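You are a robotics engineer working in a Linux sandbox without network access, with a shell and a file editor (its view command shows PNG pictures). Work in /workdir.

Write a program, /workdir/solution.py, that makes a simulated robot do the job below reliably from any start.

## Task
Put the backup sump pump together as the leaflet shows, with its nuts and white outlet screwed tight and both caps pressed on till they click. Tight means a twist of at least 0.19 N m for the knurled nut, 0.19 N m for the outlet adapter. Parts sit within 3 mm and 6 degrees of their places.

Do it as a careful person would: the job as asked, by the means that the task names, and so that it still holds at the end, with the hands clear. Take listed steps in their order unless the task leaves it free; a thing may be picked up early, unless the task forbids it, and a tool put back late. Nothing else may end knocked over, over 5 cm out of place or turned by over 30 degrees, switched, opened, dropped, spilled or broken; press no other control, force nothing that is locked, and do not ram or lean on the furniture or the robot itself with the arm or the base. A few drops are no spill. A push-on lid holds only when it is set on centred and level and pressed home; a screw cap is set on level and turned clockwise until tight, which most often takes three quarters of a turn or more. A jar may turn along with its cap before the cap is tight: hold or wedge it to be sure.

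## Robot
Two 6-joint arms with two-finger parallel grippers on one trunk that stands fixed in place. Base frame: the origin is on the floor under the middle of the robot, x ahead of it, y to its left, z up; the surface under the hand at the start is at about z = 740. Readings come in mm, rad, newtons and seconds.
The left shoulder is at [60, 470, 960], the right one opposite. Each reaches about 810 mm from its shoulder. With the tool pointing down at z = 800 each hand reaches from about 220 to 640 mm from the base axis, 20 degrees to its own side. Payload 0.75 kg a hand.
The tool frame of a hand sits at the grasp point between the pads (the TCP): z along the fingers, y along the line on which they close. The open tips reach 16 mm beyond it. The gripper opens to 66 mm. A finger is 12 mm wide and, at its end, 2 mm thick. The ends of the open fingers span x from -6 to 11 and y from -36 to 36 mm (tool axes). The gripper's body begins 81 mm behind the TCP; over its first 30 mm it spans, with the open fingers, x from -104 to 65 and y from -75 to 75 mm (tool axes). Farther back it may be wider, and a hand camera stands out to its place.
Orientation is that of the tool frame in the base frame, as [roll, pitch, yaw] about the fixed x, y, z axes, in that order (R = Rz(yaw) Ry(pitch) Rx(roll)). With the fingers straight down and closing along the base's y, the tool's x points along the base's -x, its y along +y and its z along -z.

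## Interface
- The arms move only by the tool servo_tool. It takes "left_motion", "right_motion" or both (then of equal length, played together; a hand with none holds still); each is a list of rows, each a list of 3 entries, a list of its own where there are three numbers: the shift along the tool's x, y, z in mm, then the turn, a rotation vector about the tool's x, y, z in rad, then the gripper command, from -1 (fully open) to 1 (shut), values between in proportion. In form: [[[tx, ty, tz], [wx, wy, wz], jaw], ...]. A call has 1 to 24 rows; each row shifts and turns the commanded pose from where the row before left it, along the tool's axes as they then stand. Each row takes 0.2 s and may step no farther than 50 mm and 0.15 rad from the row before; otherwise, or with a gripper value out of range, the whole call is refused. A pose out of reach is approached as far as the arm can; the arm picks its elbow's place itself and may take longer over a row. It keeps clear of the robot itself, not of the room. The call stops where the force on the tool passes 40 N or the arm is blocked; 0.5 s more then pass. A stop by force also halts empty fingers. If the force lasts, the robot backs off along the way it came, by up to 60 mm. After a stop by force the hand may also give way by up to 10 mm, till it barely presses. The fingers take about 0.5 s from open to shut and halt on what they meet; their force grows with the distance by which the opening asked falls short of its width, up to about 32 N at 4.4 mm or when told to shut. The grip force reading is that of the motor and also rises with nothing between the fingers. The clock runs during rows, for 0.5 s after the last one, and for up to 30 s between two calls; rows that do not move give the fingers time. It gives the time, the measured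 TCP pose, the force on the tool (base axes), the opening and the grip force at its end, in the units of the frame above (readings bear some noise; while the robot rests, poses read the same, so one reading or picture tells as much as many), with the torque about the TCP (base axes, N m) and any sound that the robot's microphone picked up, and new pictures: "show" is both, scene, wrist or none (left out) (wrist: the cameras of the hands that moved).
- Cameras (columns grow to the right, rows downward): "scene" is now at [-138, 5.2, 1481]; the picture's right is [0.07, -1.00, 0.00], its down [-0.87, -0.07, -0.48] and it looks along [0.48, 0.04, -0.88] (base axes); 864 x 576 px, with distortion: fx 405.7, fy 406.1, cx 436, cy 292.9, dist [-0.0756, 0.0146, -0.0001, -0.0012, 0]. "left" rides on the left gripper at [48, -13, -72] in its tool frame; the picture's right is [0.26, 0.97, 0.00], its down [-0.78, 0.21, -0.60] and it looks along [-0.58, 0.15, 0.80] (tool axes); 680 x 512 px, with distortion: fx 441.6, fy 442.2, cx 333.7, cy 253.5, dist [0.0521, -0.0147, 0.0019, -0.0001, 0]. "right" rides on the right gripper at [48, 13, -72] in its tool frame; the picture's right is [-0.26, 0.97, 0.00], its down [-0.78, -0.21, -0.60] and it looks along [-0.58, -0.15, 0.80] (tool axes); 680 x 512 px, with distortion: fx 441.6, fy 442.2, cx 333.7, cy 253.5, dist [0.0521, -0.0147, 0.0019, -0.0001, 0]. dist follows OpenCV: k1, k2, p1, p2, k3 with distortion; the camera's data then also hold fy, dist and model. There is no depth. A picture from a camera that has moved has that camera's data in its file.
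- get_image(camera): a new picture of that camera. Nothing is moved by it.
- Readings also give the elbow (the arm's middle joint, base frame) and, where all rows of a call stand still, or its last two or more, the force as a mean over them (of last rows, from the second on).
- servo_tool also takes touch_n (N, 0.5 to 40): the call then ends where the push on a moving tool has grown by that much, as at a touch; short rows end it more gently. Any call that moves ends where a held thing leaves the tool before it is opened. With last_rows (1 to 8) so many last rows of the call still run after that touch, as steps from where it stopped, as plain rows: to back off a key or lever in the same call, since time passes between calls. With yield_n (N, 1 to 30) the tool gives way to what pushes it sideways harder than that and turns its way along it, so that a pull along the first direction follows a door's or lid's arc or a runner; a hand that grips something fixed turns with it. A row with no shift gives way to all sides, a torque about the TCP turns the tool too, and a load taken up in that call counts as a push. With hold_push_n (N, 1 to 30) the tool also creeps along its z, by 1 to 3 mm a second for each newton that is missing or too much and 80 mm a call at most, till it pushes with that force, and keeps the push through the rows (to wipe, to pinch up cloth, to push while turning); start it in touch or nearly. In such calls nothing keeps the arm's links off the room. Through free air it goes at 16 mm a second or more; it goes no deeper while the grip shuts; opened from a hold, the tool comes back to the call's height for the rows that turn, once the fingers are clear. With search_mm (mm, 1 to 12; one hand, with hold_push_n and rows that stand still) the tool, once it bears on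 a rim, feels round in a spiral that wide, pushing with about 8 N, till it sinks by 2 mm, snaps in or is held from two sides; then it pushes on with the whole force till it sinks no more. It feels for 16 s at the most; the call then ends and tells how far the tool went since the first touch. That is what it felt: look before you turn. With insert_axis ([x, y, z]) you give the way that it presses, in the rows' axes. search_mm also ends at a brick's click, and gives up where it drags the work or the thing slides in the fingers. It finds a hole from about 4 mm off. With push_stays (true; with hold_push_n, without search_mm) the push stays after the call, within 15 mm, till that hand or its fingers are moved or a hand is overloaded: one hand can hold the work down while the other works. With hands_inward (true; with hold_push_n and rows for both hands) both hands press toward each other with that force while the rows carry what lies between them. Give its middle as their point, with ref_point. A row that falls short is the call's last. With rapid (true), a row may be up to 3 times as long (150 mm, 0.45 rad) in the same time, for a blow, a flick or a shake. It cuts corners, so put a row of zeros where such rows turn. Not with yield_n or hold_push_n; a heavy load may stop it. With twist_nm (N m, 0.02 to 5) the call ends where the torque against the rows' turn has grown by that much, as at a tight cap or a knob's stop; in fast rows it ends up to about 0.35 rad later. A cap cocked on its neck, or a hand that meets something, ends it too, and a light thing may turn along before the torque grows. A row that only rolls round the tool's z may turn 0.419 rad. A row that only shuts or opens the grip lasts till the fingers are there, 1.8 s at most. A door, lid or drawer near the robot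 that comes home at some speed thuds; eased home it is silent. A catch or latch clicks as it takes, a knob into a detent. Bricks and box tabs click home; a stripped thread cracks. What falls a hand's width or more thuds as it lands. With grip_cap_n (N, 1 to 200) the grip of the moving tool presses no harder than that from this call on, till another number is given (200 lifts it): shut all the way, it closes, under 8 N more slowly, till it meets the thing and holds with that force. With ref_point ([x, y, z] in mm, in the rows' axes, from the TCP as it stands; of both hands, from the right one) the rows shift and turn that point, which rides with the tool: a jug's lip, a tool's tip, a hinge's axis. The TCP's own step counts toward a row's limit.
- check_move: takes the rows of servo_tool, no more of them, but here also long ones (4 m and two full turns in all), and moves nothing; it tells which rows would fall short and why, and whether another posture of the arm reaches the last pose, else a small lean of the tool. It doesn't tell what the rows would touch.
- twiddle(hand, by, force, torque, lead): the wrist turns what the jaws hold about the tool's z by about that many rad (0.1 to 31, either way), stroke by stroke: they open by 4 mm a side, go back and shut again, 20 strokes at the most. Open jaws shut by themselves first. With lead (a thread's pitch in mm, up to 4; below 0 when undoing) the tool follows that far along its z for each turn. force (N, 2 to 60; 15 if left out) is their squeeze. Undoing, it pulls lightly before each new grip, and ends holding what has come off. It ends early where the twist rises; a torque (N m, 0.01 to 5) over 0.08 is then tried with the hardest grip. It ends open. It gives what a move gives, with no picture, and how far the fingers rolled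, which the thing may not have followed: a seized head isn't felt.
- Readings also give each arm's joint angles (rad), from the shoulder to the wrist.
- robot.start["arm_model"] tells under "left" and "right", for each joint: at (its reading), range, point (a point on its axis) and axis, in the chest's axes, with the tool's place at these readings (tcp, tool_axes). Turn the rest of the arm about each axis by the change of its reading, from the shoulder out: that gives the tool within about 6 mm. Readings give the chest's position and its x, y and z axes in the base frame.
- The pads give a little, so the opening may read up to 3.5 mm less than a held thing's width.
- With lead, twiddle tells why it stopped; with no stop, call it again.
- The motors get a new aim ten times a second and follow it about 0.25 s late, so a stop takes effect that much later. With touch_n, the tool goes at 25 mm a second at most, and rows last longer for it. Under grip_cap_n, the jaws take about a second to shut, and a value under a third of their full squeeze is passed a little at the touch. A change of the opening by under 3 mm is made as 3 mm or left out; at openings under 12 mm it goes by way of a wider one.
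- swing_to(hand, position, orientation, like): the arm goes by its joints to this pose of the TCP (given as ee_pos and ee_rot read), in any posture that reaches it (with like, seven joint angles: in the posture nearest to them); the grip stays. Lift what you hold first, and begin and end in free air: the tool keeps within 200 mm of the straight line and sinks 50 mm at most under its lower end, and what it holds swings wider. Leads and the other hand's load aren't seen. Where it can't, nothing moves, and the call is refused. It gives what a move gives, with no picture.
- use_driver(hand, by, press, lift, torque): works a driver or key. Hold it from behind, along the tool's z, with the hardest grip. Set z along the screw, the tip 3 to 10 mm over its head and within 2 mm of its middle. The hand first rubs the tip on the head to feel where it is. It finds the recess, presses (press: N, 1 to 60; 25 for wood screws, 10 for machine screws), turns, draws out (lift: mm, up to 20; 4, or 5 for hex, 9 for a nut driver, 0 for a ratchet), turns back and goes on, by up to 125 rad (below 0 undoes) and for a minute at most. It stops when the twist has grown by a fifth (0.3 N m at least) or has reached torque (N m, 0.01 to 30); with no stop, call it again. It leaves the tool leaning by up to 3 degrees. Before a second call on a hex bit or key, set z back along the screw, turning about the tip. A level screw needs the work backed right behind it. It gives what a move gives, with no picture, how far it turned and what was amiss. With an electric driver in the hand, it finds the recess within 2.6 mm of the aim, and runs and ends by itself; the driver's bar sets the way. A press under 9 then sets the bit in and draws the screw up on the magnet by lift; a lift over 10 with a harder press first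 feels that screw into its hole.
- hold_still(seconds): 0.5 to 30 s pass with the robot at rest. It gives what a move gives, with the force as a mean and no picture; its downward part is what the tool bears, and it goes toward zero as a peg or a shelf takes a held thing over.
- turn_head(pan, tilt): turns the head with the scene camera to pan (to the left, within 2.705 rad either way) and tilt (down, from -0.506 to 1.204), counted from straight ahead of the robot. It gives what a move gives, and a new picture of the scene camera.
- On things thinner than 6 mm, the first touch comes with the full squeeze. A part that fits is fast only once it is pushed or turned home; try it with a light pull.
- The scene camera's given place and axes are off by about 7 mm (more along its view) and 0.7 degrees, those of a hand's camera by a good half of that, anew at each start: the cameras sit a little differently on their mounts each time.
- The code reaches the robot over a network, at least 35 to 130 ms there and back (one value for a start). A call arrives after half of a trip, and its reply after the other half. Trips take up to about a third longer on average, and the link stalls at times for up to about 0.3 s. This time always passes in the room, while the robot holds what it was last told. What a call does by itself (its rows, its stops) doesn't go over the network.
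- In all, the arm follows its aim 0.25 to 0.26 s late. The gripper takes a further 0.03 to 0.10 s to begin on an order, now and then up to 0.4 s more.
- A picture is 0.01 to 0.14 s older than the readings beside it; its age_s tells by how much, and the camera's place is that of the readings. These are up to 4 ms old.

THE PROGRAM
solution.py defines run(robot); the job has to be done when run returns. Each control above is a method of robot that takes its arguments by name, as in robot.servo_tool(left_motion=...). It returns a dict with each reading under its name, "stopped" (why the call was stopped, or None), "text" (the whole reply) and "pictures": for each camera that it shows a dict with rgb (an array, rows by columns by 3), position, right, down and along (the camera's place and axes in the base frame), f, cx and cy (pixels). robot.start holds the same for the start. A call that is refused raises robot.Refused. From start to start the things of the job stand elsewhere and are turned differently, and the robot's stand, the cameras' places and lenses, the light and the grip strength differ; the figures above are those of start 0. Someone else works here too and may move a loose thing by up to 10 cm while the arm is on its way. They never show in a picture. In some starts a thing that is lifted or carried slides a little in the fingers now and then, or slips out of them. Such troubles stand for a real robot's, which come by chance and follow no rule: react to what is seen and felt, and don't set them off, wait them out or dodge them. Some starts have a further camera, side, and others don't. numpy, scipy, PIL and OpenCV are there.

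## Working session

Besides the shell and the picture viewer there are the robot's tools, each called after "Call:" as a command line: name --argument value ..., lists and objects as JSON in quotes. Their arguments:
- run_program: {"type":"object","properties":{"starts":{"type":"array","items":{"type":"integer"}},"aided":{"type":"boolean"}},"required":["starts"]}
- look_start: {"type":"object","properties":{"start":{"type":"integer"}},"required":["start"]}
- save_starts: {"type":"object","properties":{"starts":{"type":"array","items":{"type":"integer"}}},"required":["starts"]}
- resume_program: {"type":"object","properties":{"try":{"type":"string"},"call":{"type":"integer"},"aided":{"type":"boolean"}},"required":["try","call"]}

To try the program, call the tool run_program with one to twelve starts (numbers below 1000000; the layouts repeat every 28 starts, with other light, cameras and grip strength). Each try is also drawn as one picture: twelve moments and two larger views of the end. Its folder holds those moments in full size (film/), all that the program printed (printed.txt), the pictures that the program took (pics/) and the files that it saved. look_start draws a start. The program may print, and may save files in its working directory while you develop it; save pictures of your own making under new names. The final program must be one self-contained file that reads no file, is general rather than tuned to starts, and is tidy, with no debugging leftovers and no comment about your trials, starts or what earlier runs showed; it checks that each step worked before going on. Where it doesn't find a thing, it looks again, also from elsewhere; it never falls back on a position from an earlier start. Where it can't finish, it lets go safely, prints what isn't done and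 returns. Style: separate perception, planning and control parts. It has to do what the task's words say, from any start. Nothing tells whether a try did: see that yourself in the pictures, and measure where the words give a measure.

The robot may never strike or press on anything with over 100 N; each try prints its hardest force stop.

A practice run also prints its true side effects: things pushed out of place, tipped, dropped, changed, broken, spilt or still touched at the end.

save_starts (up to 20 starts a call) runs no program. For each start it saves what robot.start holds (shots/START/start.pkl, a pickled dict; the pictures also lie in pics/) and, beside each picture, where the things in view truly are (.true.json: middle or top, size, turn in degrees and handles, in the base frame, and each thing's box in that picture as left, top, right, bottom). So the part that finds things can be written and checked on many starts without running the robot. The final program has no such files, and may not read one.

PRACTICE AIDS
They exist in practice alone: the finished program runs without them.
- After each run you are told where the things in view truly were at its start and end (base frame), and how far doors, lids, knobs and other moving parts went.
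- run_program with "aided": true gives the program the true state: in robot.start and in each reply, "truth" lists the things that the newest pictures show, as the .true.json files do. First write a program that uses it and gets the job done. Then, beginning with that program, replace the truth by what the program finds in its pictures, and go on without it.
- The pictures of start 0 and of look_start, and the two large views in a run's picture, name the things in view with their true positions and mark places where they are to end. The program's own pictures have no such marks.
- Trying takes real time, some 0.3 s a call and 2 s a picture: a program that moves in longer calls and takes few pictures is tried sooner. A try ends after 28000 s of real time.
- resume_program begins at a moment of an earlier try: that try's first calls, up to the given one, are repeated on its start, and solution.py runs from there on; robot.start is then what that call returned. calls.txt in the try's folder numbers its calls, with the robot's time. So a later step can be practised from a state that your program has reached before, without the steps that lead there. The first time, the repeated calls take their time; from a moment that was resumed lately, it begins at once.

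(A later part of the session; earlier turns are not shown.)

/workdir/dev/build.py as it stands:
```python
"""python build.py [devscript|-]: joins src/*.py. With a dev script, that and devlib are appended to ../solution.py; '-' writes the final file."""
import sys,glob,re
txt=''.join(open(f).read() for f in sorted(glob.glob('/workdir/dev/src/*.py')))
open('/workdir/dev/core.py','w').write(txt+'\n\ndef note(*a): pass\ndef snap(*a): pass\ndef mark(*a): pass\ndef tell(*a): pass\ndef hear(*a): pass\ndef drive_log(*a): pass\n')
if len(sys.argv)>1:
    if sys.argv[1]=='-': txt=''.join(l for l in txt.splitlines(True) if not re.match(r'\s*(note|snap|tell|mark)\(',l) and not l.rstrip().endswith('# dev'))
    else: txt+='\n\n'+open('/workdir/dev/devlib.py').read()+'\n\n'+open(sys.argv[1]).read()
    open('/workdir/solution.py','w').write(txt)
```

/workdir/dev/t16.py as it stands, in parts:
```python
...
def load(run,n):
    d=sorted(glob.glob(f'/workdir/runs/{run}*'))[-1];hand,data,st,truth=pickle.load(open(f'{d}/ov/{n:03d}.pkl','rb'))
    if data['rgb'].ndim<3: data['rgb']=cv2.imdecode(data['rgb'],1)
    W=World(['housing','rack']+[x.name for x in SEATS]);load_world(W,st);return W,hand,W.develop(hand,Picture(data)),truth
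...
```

```bash
cd /workdir/dev; cat src/60_control.py; cat devlib.py; ls ../runs/045_start3; grep -n -i "stop" ../runs/045_start3/calls.txt | head -20
```

```text
# ======================================================================================
# Control: the arms
# ======================================================================================

class Setback(Exception):
    """A step did not go as planned. The place, if one is given, has to be looked at anew."""

    def __init__(self, message, place=None):
        super().__init__(message)
        self.place = place


class DeadEnd(Exception):
    """The job can't go on."""


class Drive:
    """Aims an arm's soft joints past their sag and their friction, and learns both as it goes."""
    STIFFNESS = np.array([43, 265, 227, 10.4, 37, 10.4])
    SAG, SAG_PER_TORQUE = np.radians([(0, 0.05, 0.5, 0, 0, 0), (0, 0.135, 0, 0.5, 0.3, 0)])
    SLACK, SLACK_PER_TORQUE = np.radians([(0.11, 0.2, 0.39, 0.13, 0.19, 0.15), (0, 0.075, 0, 0, 0, 0)])
    # For each joint, the spread of its sag and of its slack: at first, and what a long move adds.
    DOUBT, DRIFT = np.radians([[(0.1, 0.05), (0.5, 0.15), (0.5, 0.12), (0.1, 0.08), (0.2, 0.06), (0.15, 0.06)],
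                               [(0.05, 0.02), (0.1, 0.06), (0.12, 0.08), (0.08, 0.06), (0.1, 0.02), (0.08, 0.02)]])
    JITTER = np.radians([0.13, 0.18, 0.26, 0.2, 0.24, 0.22])

    def __init__(self):
        self.aim, self.told, self.adrift, self.stop, self.opening = None, None, True, '', OPEN
        self.way, self.idle, self.load, self.unloaded = np.ones(6), np.zeros(6), 0.0, None
        self.learnt, self.covariance = np.zeros((6, 2)), np.eye(2) * self.DOUBT[:, None] ** 2

    def lag(self, joints, way):
        """How far the joints rest from their aim after they have moved this way."""
        torques, burden = gravity_torques(joints), load_torques(joints, self.load)
        sag = self.SAG + self.SAG_PER_TORQUE * torques + burden / self.STIFFNESS + self.learnt[:, 0]
        return sag - way * (self.SLACK + self.SLACK_PER_TORQUE * np.abs(torques + burden) + self.learnt[:, 1])

    def at_ease(self, joints):
        """The aim at which the joints stay where they are and push on nothing."""
        return joints - (self.lag(joints, 1) + self.lag(joints, -1)) / 2

    def urged(self):
        """The way that each joint is pushed. One that has stood for a while is left at ease, where it doesn't creep."""
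        return self.way * (self.idle < 3)

    def aims_for(self, start, path):
        ways, turning_point = [], start
        for joints in path:
            moves = np.abs(joints - turning_point) > np.radians(0.07)
            self.way = np.where(moves, np.sign(joints - turning_point), self.way)
            turning_point, self.idle = np.where(moves, joints, turning_point), np.where(moves, 0, self.idle + 1)
            ways.append(self.urged())
        return path - self.lag(path, np.array(ways))

    def bias_for(self, joints, force):
        """How far past their rest the joints are to be aimed for the fingertips to push with a force."""
        return force @ tip_motion(joints)[:3] / 1000 / self.STIFFNESS

    def bear(self, load):
        """Take up or give up a load in kg, after which the sag has to be learnt anew."""
        if load != self.load:
            self.unloaded = self.unloaded if self.load else self.learnt
            self.load, self.learnt = load, self.unloaded
            self.covariance += np.eye(2) * (self.DOUBT[:, None] / 2) ** 2

    def learn(self, start, joints):
        """A Kalman step on the sag and the slack, by where a free move has left the joints."""
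        self.covariance += np.eye(2) * self.DRIFT[:, None] ** 2 * np.minimum(1, np.abs(joints - start) / 0.17)[:, None, None]
        surprise = np.clip(joints - self.aim - self.lag(joints, self.urged()), -0.02, 0.02)
        telling = ((joints - start) * self.way > np.radians(0.1)) | (surprise * self.urged() < 0) | (np.abs(joints - start) > 0.1)
        effect = np.stack([np.ones(6), -self.way], -1)
        link = np.einsum('jab,jb->ja', self.covariance, effect)
        gain = link * (telling / ((link * effect).sum(1) + self.JITTER ** 2))[:, None]
        self.learnt = self.learnt + gain * surprise[:, None]
        self.covariance -= gain[:, :, None] * link[:, None]

    def row(self, pose=None):
        """A row of the servo tool that leads to a pose, rounded as the robot rounds it so that the next row makes up for that."""
        step = np.zeros(6) if pose is None else to_twist(inverse(self.told) @ pose)
        step = np.r_[step[:3].round(1), step[3:].round(4)]
        self.told = self.told @ from_twist(step)
        return [step[:3].tolist(), step[3:].tolist(), float(np.clip(1 - 2 * self.opening / OPEN, -1, 1))]

    def rows_to(self, aims, pace):
        """Rows of the servo tool through these aims, with more put in where a step would be too long."""
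        rows = []
        for aim in aims:
            for count in itertools.count(1):
                poses = link_frames(np.linspace(self.aim, aim, count + 1))[6]
                steps = np.array([to_twist(step) for step in inverse(poses[:-1]) @ poses[1:]])
                if norm(steps[:, :3]).max() < (10 if self.load else 49 * pace) and norm(steps[:, 3:]).max() < 0.147 * pace:
                    break
            rows += map(self.row, poses[1:])
            self.aim = aim
        return rows


class Rig:
    """The robot. Every reply goes into the world's estimate."""

    def __init__(self, robot, world):
        self.robot, self.world = robot, world
        self.drives = {hand: Drive() for hand in SIDE}
        self.clicks = 0
        self.read(robot.start)

    def read(self, reply):
        self.reply = reply
        self.clicks += bool(re.search('heard:.*(snap|click)', reply['text']))
        hear(reply)  # dev
        for hand in SIDE:
            tool = shift(np.array(reply[hand + '_ee_pos']) - SHOULDER[hand])
            tool[:3, :3] = Rotation.from_euler('xyz', reply[hand + '_ee_rot']).as_matrix()
            self.world.moved(hand, joints_for(tool), reply[hand + '_gripper_width'])

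    def anchor(self, hand):
        """Make the robot's aim a known one, where the arm now is."""
        drive, joints = self.drives[hand], self.world.arms[hand].joints
        drive.aim, drive.adrift = drive.at_ease(joints), False
        tool = shift(SHOULDER[hand]) @ link_frames(drive.aim)[6]
        try:
            self.read(self.robot.swing_to(hand=hand, position=tool[:3, 3].tolist(), like=list(self.reply[hand + '_joint angles']),
                                          orientation=Rotation.from_matrix(tool[:3, :3]).as_euler('xyz').tolist()))
            note('  anchor', self.reply['stopped'], np.degrees(self.world.arms[hand].joints - joints), 'F', self.reply[hand + '_ft_force'], 'M', self.reply[hand + '_moment'])
        except self.robot.Refused as refusal:
            note('REFUSED', refusal)
            drive.aim = joints
        drive.told = link_frames(drive.aim)[6]

    def play(self, hand, aims=(), opening=None, still=0, show=False, **options):
        """Set the fingers to an opening, if one is given, and send the hand through the aims. False if it was stopped."""
        drive, rows = self.drives[hand], []
        if opening is not None:
            drive.opening = opening
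            rows.append(drive.row())
        rows += drive.rows_to(aims, 3 if options.get('rapid') else 1) + [drive.row()] * still
        for first in range(0, len(rows), 24):
            shown = {'show': 'wrist'} if show and first + 24 >= len(rows) else {}
            try:
                self.read(self.robot.servo_tool(**{hand + '_motion': rows[first:first + 24]}, **shown, **options))
            except self.robot.Refused as refusal:
                self.anchor(hand)
                raise Setback(f'a move was refused ({refusal})')
            if self.reply['stopped'] or 'short' in self.reply['text'] or 'out of reach' in self.reply['text']:
                note('  stop', (self.reply['stopped'] or '')[:110] or self.reply['text'].split('\n')[-3:], 'F', self.reply[hand + '_ft_force'], 'M', self.reply[hand + '_moment'])
                drive.stop = self.reply['stopped'] or ''
                self.anchor(hand)
                drive.adrift = True
                return False
        return True

    def stopped_by_friction(self, hand):
        """Whether the last stop was one by force of an arm so straight that its joints' friction reads as a large force."""
        return 'force' in self.drives[hand].stop and self.world.arms[hand].joints[2] < ELBOW_STRAIGHT + 0.8

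    def follow(self, hand, path, free=True, **options):
        """Lead the joints along a path of readings. Only a free move tells about the sag and the friction."""
        drive, arm = self.drives[hand], self.world.arms[hand]
        start = arm.joints
        record = dict(hand=hand, start=arm.joints, aim0=drive.aim, way0=drive.way, path=path, learnt=drive.learnt.copy(), load=drive.load, free=free, still=options.get('still', 0), rapid=options.get('rapid'))  # dev
        done = self.play(hand, drive.aims_for(start, path), **options)
        drive_log(dict(record, done=done, aim=drive.aim, way=drive.way, end=arm.joints, reply={k: v for k, v in self.reply.items() if k.startswith(hand) or k == 'clock'}))  # dev
        if done and free:
            drive.learn(start, arm.joints)
        return done

    def glide(self, hand, tool, step=12.0, **options):
        """Move the tool straight to a pose, or as near as it reaches, by this many mm a row."""
        arm = self.world.arms[hand]
        return self.follow(hand, arm.readings_for(between(arm.tool(), within_reach(arm, tool), step))[0], **options)

    def ease(self, hand, **options):
        """Stop pushing."""
        drive = self.drives[hand]
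        self.play(hand, np.linspace(drive.aim, drive.at_ease(self.world.arms[hand].joints), 4)[1:], **options)

    def picture(self, hand):
        """The picture of the last reply, or a new one."""
        data = self.reply.get('pictures', {}).pop(hand, None) or self.robot.get_image(camera=hand)['pictures'][hand]
        return Picture(data)
"""Development helpers, put in front of a dev script."""
import sys,pickle,time,os,json,re; sys.path.insert(0,'/workdir/dev')
from dog import guard
from lay import things as true_things
np.set_printoptions(precision=1,suppress=True,linewidth=200,legacy='1.25')
SHORT={'pump housing':'housing','impeller shaft':'shaft','impeller':'impeller','seal ring':'ring','pump motor':'motor','check poppet':'poppet','riser pipe':'riser','float rod':'rod','float bumper':'bumper','float':'float','knurled nut':'nut','terminal cap':'cap','outlet adapter':'adapter','float stop':'stop'}
DEV={'n':0,'log':None,'w':None,'t0':time.time()}
def note(*a):
    if DEV['log'] is None: DEV['log']=open('log.txt','w')
    w=DEV['w'];c=w.rig.reply.get('clock',0) if w else 0
    print('%6.1f'%c,*(['[real %d]'%(time.time()-DEV['t0'])] if str(a[0]).startswith(('==','CHECK')) else []),*[round(x,2) if isinstance(x,float) else x for x in a],file=DEV['log'],flush=True)
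def true_pose(t):
    n=SHORT[t['name']];off={'housing':(6,0),'motor':(0,10.2)}.get(n,(0,0));M=shift(t['centre'])@turn(Z,np.radians(t['yaw']))@shift((-off[0],-off[1],-SHAPES[n].height/2))
    if t['tilt']==0: M[2,3]=t['foot_top_z'][0]
    return M
def hear(r):
    for l in r['text'].split('\n'):
        if re.search('sound|click|thud|crack|heard',l): note('  HEARD',l[:150])
def snap(w,hand,pic,seen,regained=()):
    DEV['n']+=1;os.makedirs('ov',exist_ok=True)
    im=np.ascontiguousarray((255*(pic.rgb[...,::-1]/255.)**.75).astype(np.uint8));sc=w.world.scene(hand);kn=w.world.known()
    for k,(sh,M) in enumerate(sc):
        if M[2,3]<-50: continue
        try: uv=visible_edges(pic,sh,M,[])[1]
        except Exception: continue
        for p in uv[::2]: cv2.circle(im,tuple(np.rint(p*4).astype(int)),3,(0,255,0) if kn[k] in seen else (255,255,0) if kn[k] in regained else (0,0,255),-1,cv2.LINE_AA,2)
    cv2.putText(im,'%d %s %.0f'%(DEV['n'],hand,w.rig.reply['clock']),(5,22),0,.7,(0,255,255),2)
    cv2.imwrite('ov/%03d.jpg'%DEV['n'],im)
    if regained: note('  REGAINED',*[t.name for t in regained])
    note('    pic',DEV['n'],hand,'seen',*[t.name for t in seen],'| miss',*[f'{t.name}{t.misses}' for t in kn if t.misses])
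def tell(w,*names):
    T=w.rig.reply.get('truth') or []
    H=[t for t in T if t['name']=='pump housing'];B=inverse(true_pose(H[0])) if H else np.eye(4)
    for t in T:
        if SHORT.get(t['name']) in names and (not H or norm((B@true_pose(t))[:2,3])<140): note('   TRUE',t['name'],'in housing' if H else 'base',(B@true_pose(t))[:3,3],'foot',t['foot_top_z'],'tilt',t['tilt'],'yaw',t['yaw'])
def layout_of(robot):
    c=[t['centre'] for t in robot.start['truth']]
    return max(range(28),key=lambda s:sum(t['centre'] in c for t in true_things(s)))
def dump_world(W):
    idx=lambda c: None if c is None else c.hand if isinstance(c,ArmModel) else W.things.index(c)
    return dict(cov=W.covariance.copy(),arms={h:{k:v for k,v in a.__dict__.items() if k!='window'} for h,a in W.arms.items()},
                things=[dict({k:v for k,v in t.__dict__.items() if k not in('shape','carrier')},carrier=idx(t.carrier),haunt=t.haunt and (idx(t.haunt[0]),t.haunt[1])) for t in W.things])
def load_world(W,d):
    W.covariance=d['cov'].copy()
    for h,a in W.arms.items(): a.__dict__.update(d['arms'][h]);a.errors=a.errors.copy()
    for t,e in zip(W.things,d['things']):
        t.__dict__.update(e);c=e['carrier'];t.carrier=None if c is None else W.arms[c] if isinstance(c,str) else W.things[c];t.haunt=t.haunt and (W.things[t.haunt[0]],t.haunt[1])
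def mark(w,hand,pic):
    os.makedirs('ov',exist_ok=True)
    pickle.dump((hand,dict(pic.data,rgb=cv2.imencode('.png',np.ascontiguousarray(pic.data['rgb']))[1]),dump_world(w.world),w.rig.reply.get('truth')),open('ov/%03d.pkl'%(DEV['n']+1),'wb'))
def key_of(r): return '%.1f_%.0f_%.0f'%(r['clock'],r['left_ee_pos'][1]*10,r['right_ee_pos'][1]*10)
def checkpoint(w,label,**extra):
    """Takes a hold_still call as a point to resume from."""
    w.rig.read(w.rig.robot.hold_still(seconds=0.5));os.makedirs('/workdir/dev/ck',exist_ok=True)
    plain={k:v for k,v in w.__dict__.items() if isinstance(v,(int,float,str,np.ndarray,tuple,set))}
    pickle.dump(dict(world=dump_world(w.world),bench=w.bench.__dict__,drives={h:d.__dict__ for h,d in w.rig.drives.items()},plain=plain,extra=extra,parts={k:w.world.things.index(t) for k,t in w.parts.items()},
                     windows={h:dict(a.window.data) for h,a in w.arms.items()},calls=w.rig.robot.count()+DEV.get('calls',0)),open('/workdir/dev/ck/%s.pkl'%key_of(w.rig.reply),'wb'))
    note('CHECKPOINT',label,'call',w.rig.robot.count()+DEV.get('calls',0),key_of(w.rig.reply))
def restore(w,key):
    key=min((f[:-4] for f in os.listdir('/workdir/dev/ck')),key=lambda k:norm((np.array(k.split('_'),float)-np.array(key.split('_'),float))*(100,1,1)))
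    d=pickle.load(open('/workdir/dev/ck/%s.pkl'%key,'rb'));load_world(w.world,d['world']);w.bench.__dict__.update(d['bench']);w.__dict__.update(d['plain']);DEV['calls']=d['calls']
    w.parts={k:w.world.things[i] for k,i in d['parts'].items()}
    for h in SIDE:
        w.rig.drives[h].__dict__.update(d['drives'][h]);a=w.arms[h];a.window=Picture(d['windows'][h]);a.window.hide_fingers(a.mount,OPEN)
    return d['extra']
def begin(robot,cls=None):
    w=DEV['w']=(cls or Job)(robot)
    if robot.start['clock']>0: return w,restore(w,key_of(robot.start))
    w.persist(w.survey);checkpoint(w,'survey');return w,{}
def compare(w,s):
    T=[t for t in true_things(s) if t['name'] in SHORT]
    for th in w.world.known():
        if th.name!='rack': M=min((true_pose(t) for t in T if SHORT[t['name']]==th.name),key=lambda M:norm(M[:3,3]-th.place));note('  est-true',th.name,th.place-M[:3,3],'' if th.shape.round else np.degrees(wrap(bearing(th.pose[:3,0])-bearing(M[:3,0]))))

def say(w,r,hand):
    note('  reply',r['stopped'],'|',' / '.join(l for l in r['text'].split('\n') if not l.startswith(('left_','right_','chest','clock','head'))),'F',r[hand+'_ft_force'],'M',r[hand+'_moment'],'w',r[hand+'_gripper_width'],'q',np.degrees(w.arms[hand].joints))
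def drive_log(r):
    with open('drive.pkl','ab') as f: pickle.dump(r,f)
calls.txt
drive.pkl
film
film.png
log.txt
ov
pics
printed.txt
solution.py
```

```bash
cd /workdir/dev; cat t24.py | head -20; python build.py >/dev/null; cat > t41.py <<'E'
import sys,pickle,numpy as np
from core import *
np.set_printoptions(precision=1,suppress=True,linewidth=200)
def recs(run):
    f=open(f'/workdir/runs/{run}/drive.pkl','rb');o=[]
    while 1:
        try:o.append(pickle.load(f))
        except EOFError:return o
for r in recs(sys.argv[1]):
    if not r['done']:
        print(r['hand'],r['reply']['clock'],'start',np.degrees(r['start']),'end',np.degrees(r['end']),'goal',np.degrees(r['path'][-1]),len(r['path']))
        k=np.argmin(np.abs(r['path']-r['end']).max(1));print('  at',k);print(np.degrees(r['path'][max(k-3,0):k+4]))
E
python t41.py 045_start3; grep -n "80[5-9]\." ../runs/045_start3/calls.txt; cat src/10_geometry.py | sed -n 60,188p
```

```text
from core import *
import pickle,glob,sys
np.set_printoptions(precision=2,suppress=True,linewidth=220)
def recs(run):
    out=[];f=open(glob.glob('/workdir/runs/%s/drive.pkl'%run)[0],'rb')
    while True:
        try: out.append(pickle.load(f))
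        except EOFError: return out
if __name__=='__main__':
    for r in sorted(glob.glob('/workdir/runs/04*/drive.pkl')): print(r,len(recs(r.split('/')[-2])),end='; ')
    print()
    R=recs(sys.argv[1]);hand=sys.argv[2];j=[int(c) for c in sys.argv[3]]
    for r in R:
        if r['hand']!=hand: continue
        d=np.degrees;T=gravity_torques(r['end'])
        print('%5.0f n%2d f%d s%d'%(r['reply']['clock'],len(r['path']),r['free'],r['still']),' | '.join('q%6.1f T%5.1f w%+d mv%6.2f dA%6.2f e-a%6.2f err%5.2f'%(d(r['end'][i]),T[i],r['way'][i],d(r['end'][i]-r['start'][i]),d(r['aim'][i]-r['aim0'][i]),d(r['end'][i]-r['aim'][i]),d(r['end'][i]-r['path'][-1][i])) for i in j))
left 363.0 start [-40.1  21.9 127.6 -18.8  42.5 -24.6] end [-40.1  14.7 127.4 -17.   48.9 -27.4] goal [-40.   14.9 127.2 -17.   49.7 -27.1] 5
  at 4
[[-40.1  19.  127.6 -18.   45.3 -25.7]
 [-40.1  17.6 127.5 -17.7  46.8 -26.1]
 [-40.1  16.3 127.4 -17.3  48.2 -26.6]
 [-40.   14.9 127.2 -17.   49.7 -27.1]]
right 809.3 start [32.9 45.8 83.6  0.9 94.1  0.8] end [ 33.1  27.3  70.7   1.5 125.3   2.1] goal [  57.6   57.8   62.8   48.1   69.8 -115.6] 48
  at 8
[[ 33.   31.5  78.9   1.1 113.1   1.5]
 [ 33.   29.9  76.7   1.2 116.9   1.7]
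 [ 33.   28.7  74.    1.3 120.8   1.9]
 [ 33.   27.7  70.9   1.4 124.8   2.1]
 [ 33.1  27.2  67.2   1.6 129.1   2.3]
 [ 33.1  27.   62.9   1.8 133.6   2.6]
 [ 34.1  27.7  61.7   3.6 132.2  -0.8]]
right 874.9 start [ 49.1   2.   93.1   2.8 100.5  52.6] end [ 21.2  36.1  42.1  31.5 125.5 -74.2] goal [  11.9   62.7   47.9   28.2  102.7 -141.1] 60
  at 36
[[ 23.6  34.1  44.6  29.4 124.6 -63.1]
 [ 22.9  35.   43.2  30.2 125.2 -66.6]
 [ 22.1  36.   41.9  31.  125.8 -70.1]
 [ 21.3  37.   40.5  31.8 126.4 -73.6]
 [ 20.5  38.   39.1  32.6 127.1 -77.1]
 [ 19.8  38.9  37.7  33.4 127.7 -80.7]
 [ 19.   39.9  36.4  34.2 128.3 -84.2]]
right 896.9 start [ 49.   26.5  58.1   1.9 111.2  50.1] end [ 25.4  39.4  37.2  26.4 125.3 -56.5] goal [  12.    62.7   47.8   28.1  102.7 -141.1] 59
  at 30
[[ 27.8  39.5  36.5  24.6 126.  -45.2]
 [ 27.   40.   35.9  25.5 126.4 -48.7]
 [ 26.2  40.4  35.3  26.3 126.8 -52.2]
 [ 25.4  40.9  34.7  27.1 127.2 -55.8]
 [ 24.7  41.4  34.   28.  127.6 -59.3]
 [ 23.9  41.8  33.4  28.8 128.  -62.8]
 [ 23.1  42.3  32.8  29.6 128.4 -66.4]]
217:217 805.6 s servo_tool
218:218 808.5 s servo_tool
219:219 809.3 s swing_to
def from_twist(twist):
    pose = shift(twist[:3])
    pose[:3, :3] = Rotation.from_rotvec(twist[3:]).as_matrix()
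    return pose


def to_twist(pose):
    return np.r_[pose[:3, 3], Rotation.from_matrix(pose[:3, :3]).as_rotvec()]


def adjoint(pose):
    """Matrix that takes a twist from a frame into the frame that holds its pose."""
    result = np.kron(np.eye(2), pose[:3, :3])
    result[:3, 3:] = np.cross(pose[:3, 3], pose[:3, :3], axis=0)
    return result


def norm(vectors):
    return np.linalg.norm(vectors, axis=-1)


def unit(vectors):
    return vectors / np.maximum(norm(vectors), 1e-9)[..., None]


def wrap(angle):
    return (angle + np.pi) % (2 * np.pi) - np.pi


def bearing(vector):
    return np.arctan2(vector[..., 1], vector[..., 0])


def heading(angle):
    return np.stack([np.cos(angle), np.sin(angle), 0 * angle], -1)


def tilt_of(pose):
    return np.arccos(np.clip(pose[..., 2, 2], -1, 1))


def lies(pose):
    return bool(abs(pose[2, 2]) < 0.8)


def pointing(yaw, lean):
    """Tool turned fingers down, closing level, with the fingers leaning towards the bearing yaw."""
    return turn(Z, yaw) @ turn(Y, np.pi - np.asarray(lean))


def link_frames(joints):
    """Frames of the six joints and of the tool, seen from the shoulder."""
    frames, pose = [], np.eye(4)
    for i, (axis, origin) in enumerate(zip(JOINT_AXES, JOINT_ORIGINS)):
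        pose = pose @ shift(origin) @ turn(axis, joints[..., i])
        frames.append(pose)
    return frames + [pose @ lift(HAND_LENGTH - JOINT_ORIGINS[5][2])]


def joints_for(pose):
    """Joint angles, elbow up, for tool poses seen from the shoulder; the elbow is straight if out of reach."""
    wrist = spot(pose, (0, 0, -HAND_LENGTH))
    cosine = (norm(wrist) ** 2 - UPPER_ARM ** 2 - FOREARM ** 2) / (2 * UPPER_ARM * FOREARM)
    bend = np.arccos(np.clip(cosine, -1, 1))
    waist, elbow = bearing(wrist), bend + ELBOW_STRAIGHT
    shoulder = (np.arctan2(norm(wrist[..., :2]), wrist[..., 2]) - ELBOW_STRAIGHT
                - np.arctan2(FOREARM * np.sin(bend), UPPER_ARM + FOREARM * np.cos(bend)))
    rest = turn(Y, -shoulder - elbow) @ turn(Z, -waist) @ pose
    return np.stack([waist, shoulder, elbow, bearing(rest[..., :3, 2]), tilt_of(rest),
                     np.arctan2(rest[..., 2, 1], -rest[..., 2, 0])], -1)


def tip_motion(joints):
    """How the fingertips shift and turn for a turn of each joint."""
    frames = link_frames(joints)
    tip = spot(frames[6], PAD_TIP)
    return np.array([np.r_[np.cross(frame[:3, axis], tip - frame[:3, 3]), frame[:3, axis]]
                     for frame, axis in zip(frames, JOINT_AXES)]).T


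def gravity_torques(joints, masses=LINK_MASSES):
    """Torque in N m that masses (link, kg, centre), by default the arm's own, put on each joint."""
    frames = link_frames(joints)
    torques = np.zeros(np.shape(joints))
    for link, mass, centre in masses:
        for i in range(link + 1):
            lever, axis = spot(frames[link], centre) - frames[i][..., :3, 3], frames[i][..., :3, JOINT_AXES[i]]
            torques[..., i] += (axis[..., 1] * lever[..., 0] - axis[..., 0] * lever[..., 1]) * mass * 9.81e-3
    return torques


def load_torques(joints, mass):
    return gravity_torques(joints, [(5, mass, (0, 0, HAND_LENGTH - JOINT_ORIGINS[5][2]))])


def shoulder_torque(joints, mass):
    return (gravity_torques(joints) + load_torques(joints, mass))[..., 1]


def finger_corners(length):
    """Corners (x, distance outside the opening) of a finger's section at a length from its tip."""
    back, front = -1.8 - 0.354 * length, 8 + 0.204 * length
    inner, outer = 0.097 * length, 2.3 + 0.424 * length
    return np.array([(back, inner), (front, inner), (front, outer), (back, outer)])


def finger_point(side, corner, length, width):
    x, outside = finger_corners(length)[corner]
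    return np.array([x, side * (width / 2 + outside), FINGERTIP - length])


def hand_spheres(hand, width):
    """Spheres (x, y, z, radius) that fill the gripper, in the tool frame."""
    spheres = [(x, y, -97, 18) for x in (-8, 8) for y in np.linspace(-63, 63, 6)]
    spheres += [(55, -13 * SIDE[hand], -88, 15), (-82, 0, -125, 30), (-45, 0, -125, 22), (0, 0, -130, 33),
                (0, 0, -165, 33), (0, 0, -200, 38)]
    for side in (-1, 1):
        spheres += [(x, side * (width / 2 + 21), -64, 15) for x in (-18, 0, 18)]
        for length in (1.5, 5, 9.5, 15, 22, 30, 40, 52, 66):
            (back, inner), _, (front, outer), _ = finger_corners(length)
            radius = (outer - inner) / 2
            spheres += [(x, side * (width / 2 + inner + radius), FINGERTIP - length, radius)
                        for x in np.linspace(back + 0.8 * radius, front - 0.8 * radius, 3)]
    return np.array(spheres)


def corner_distance(a, b):
    """Signed distance from the region where both a and b are negative."""
    return np.hypot(np.maximum(a, 0), np.maximum(b, 0)) + np.minimum(np.maximum(a, b), 0)
```

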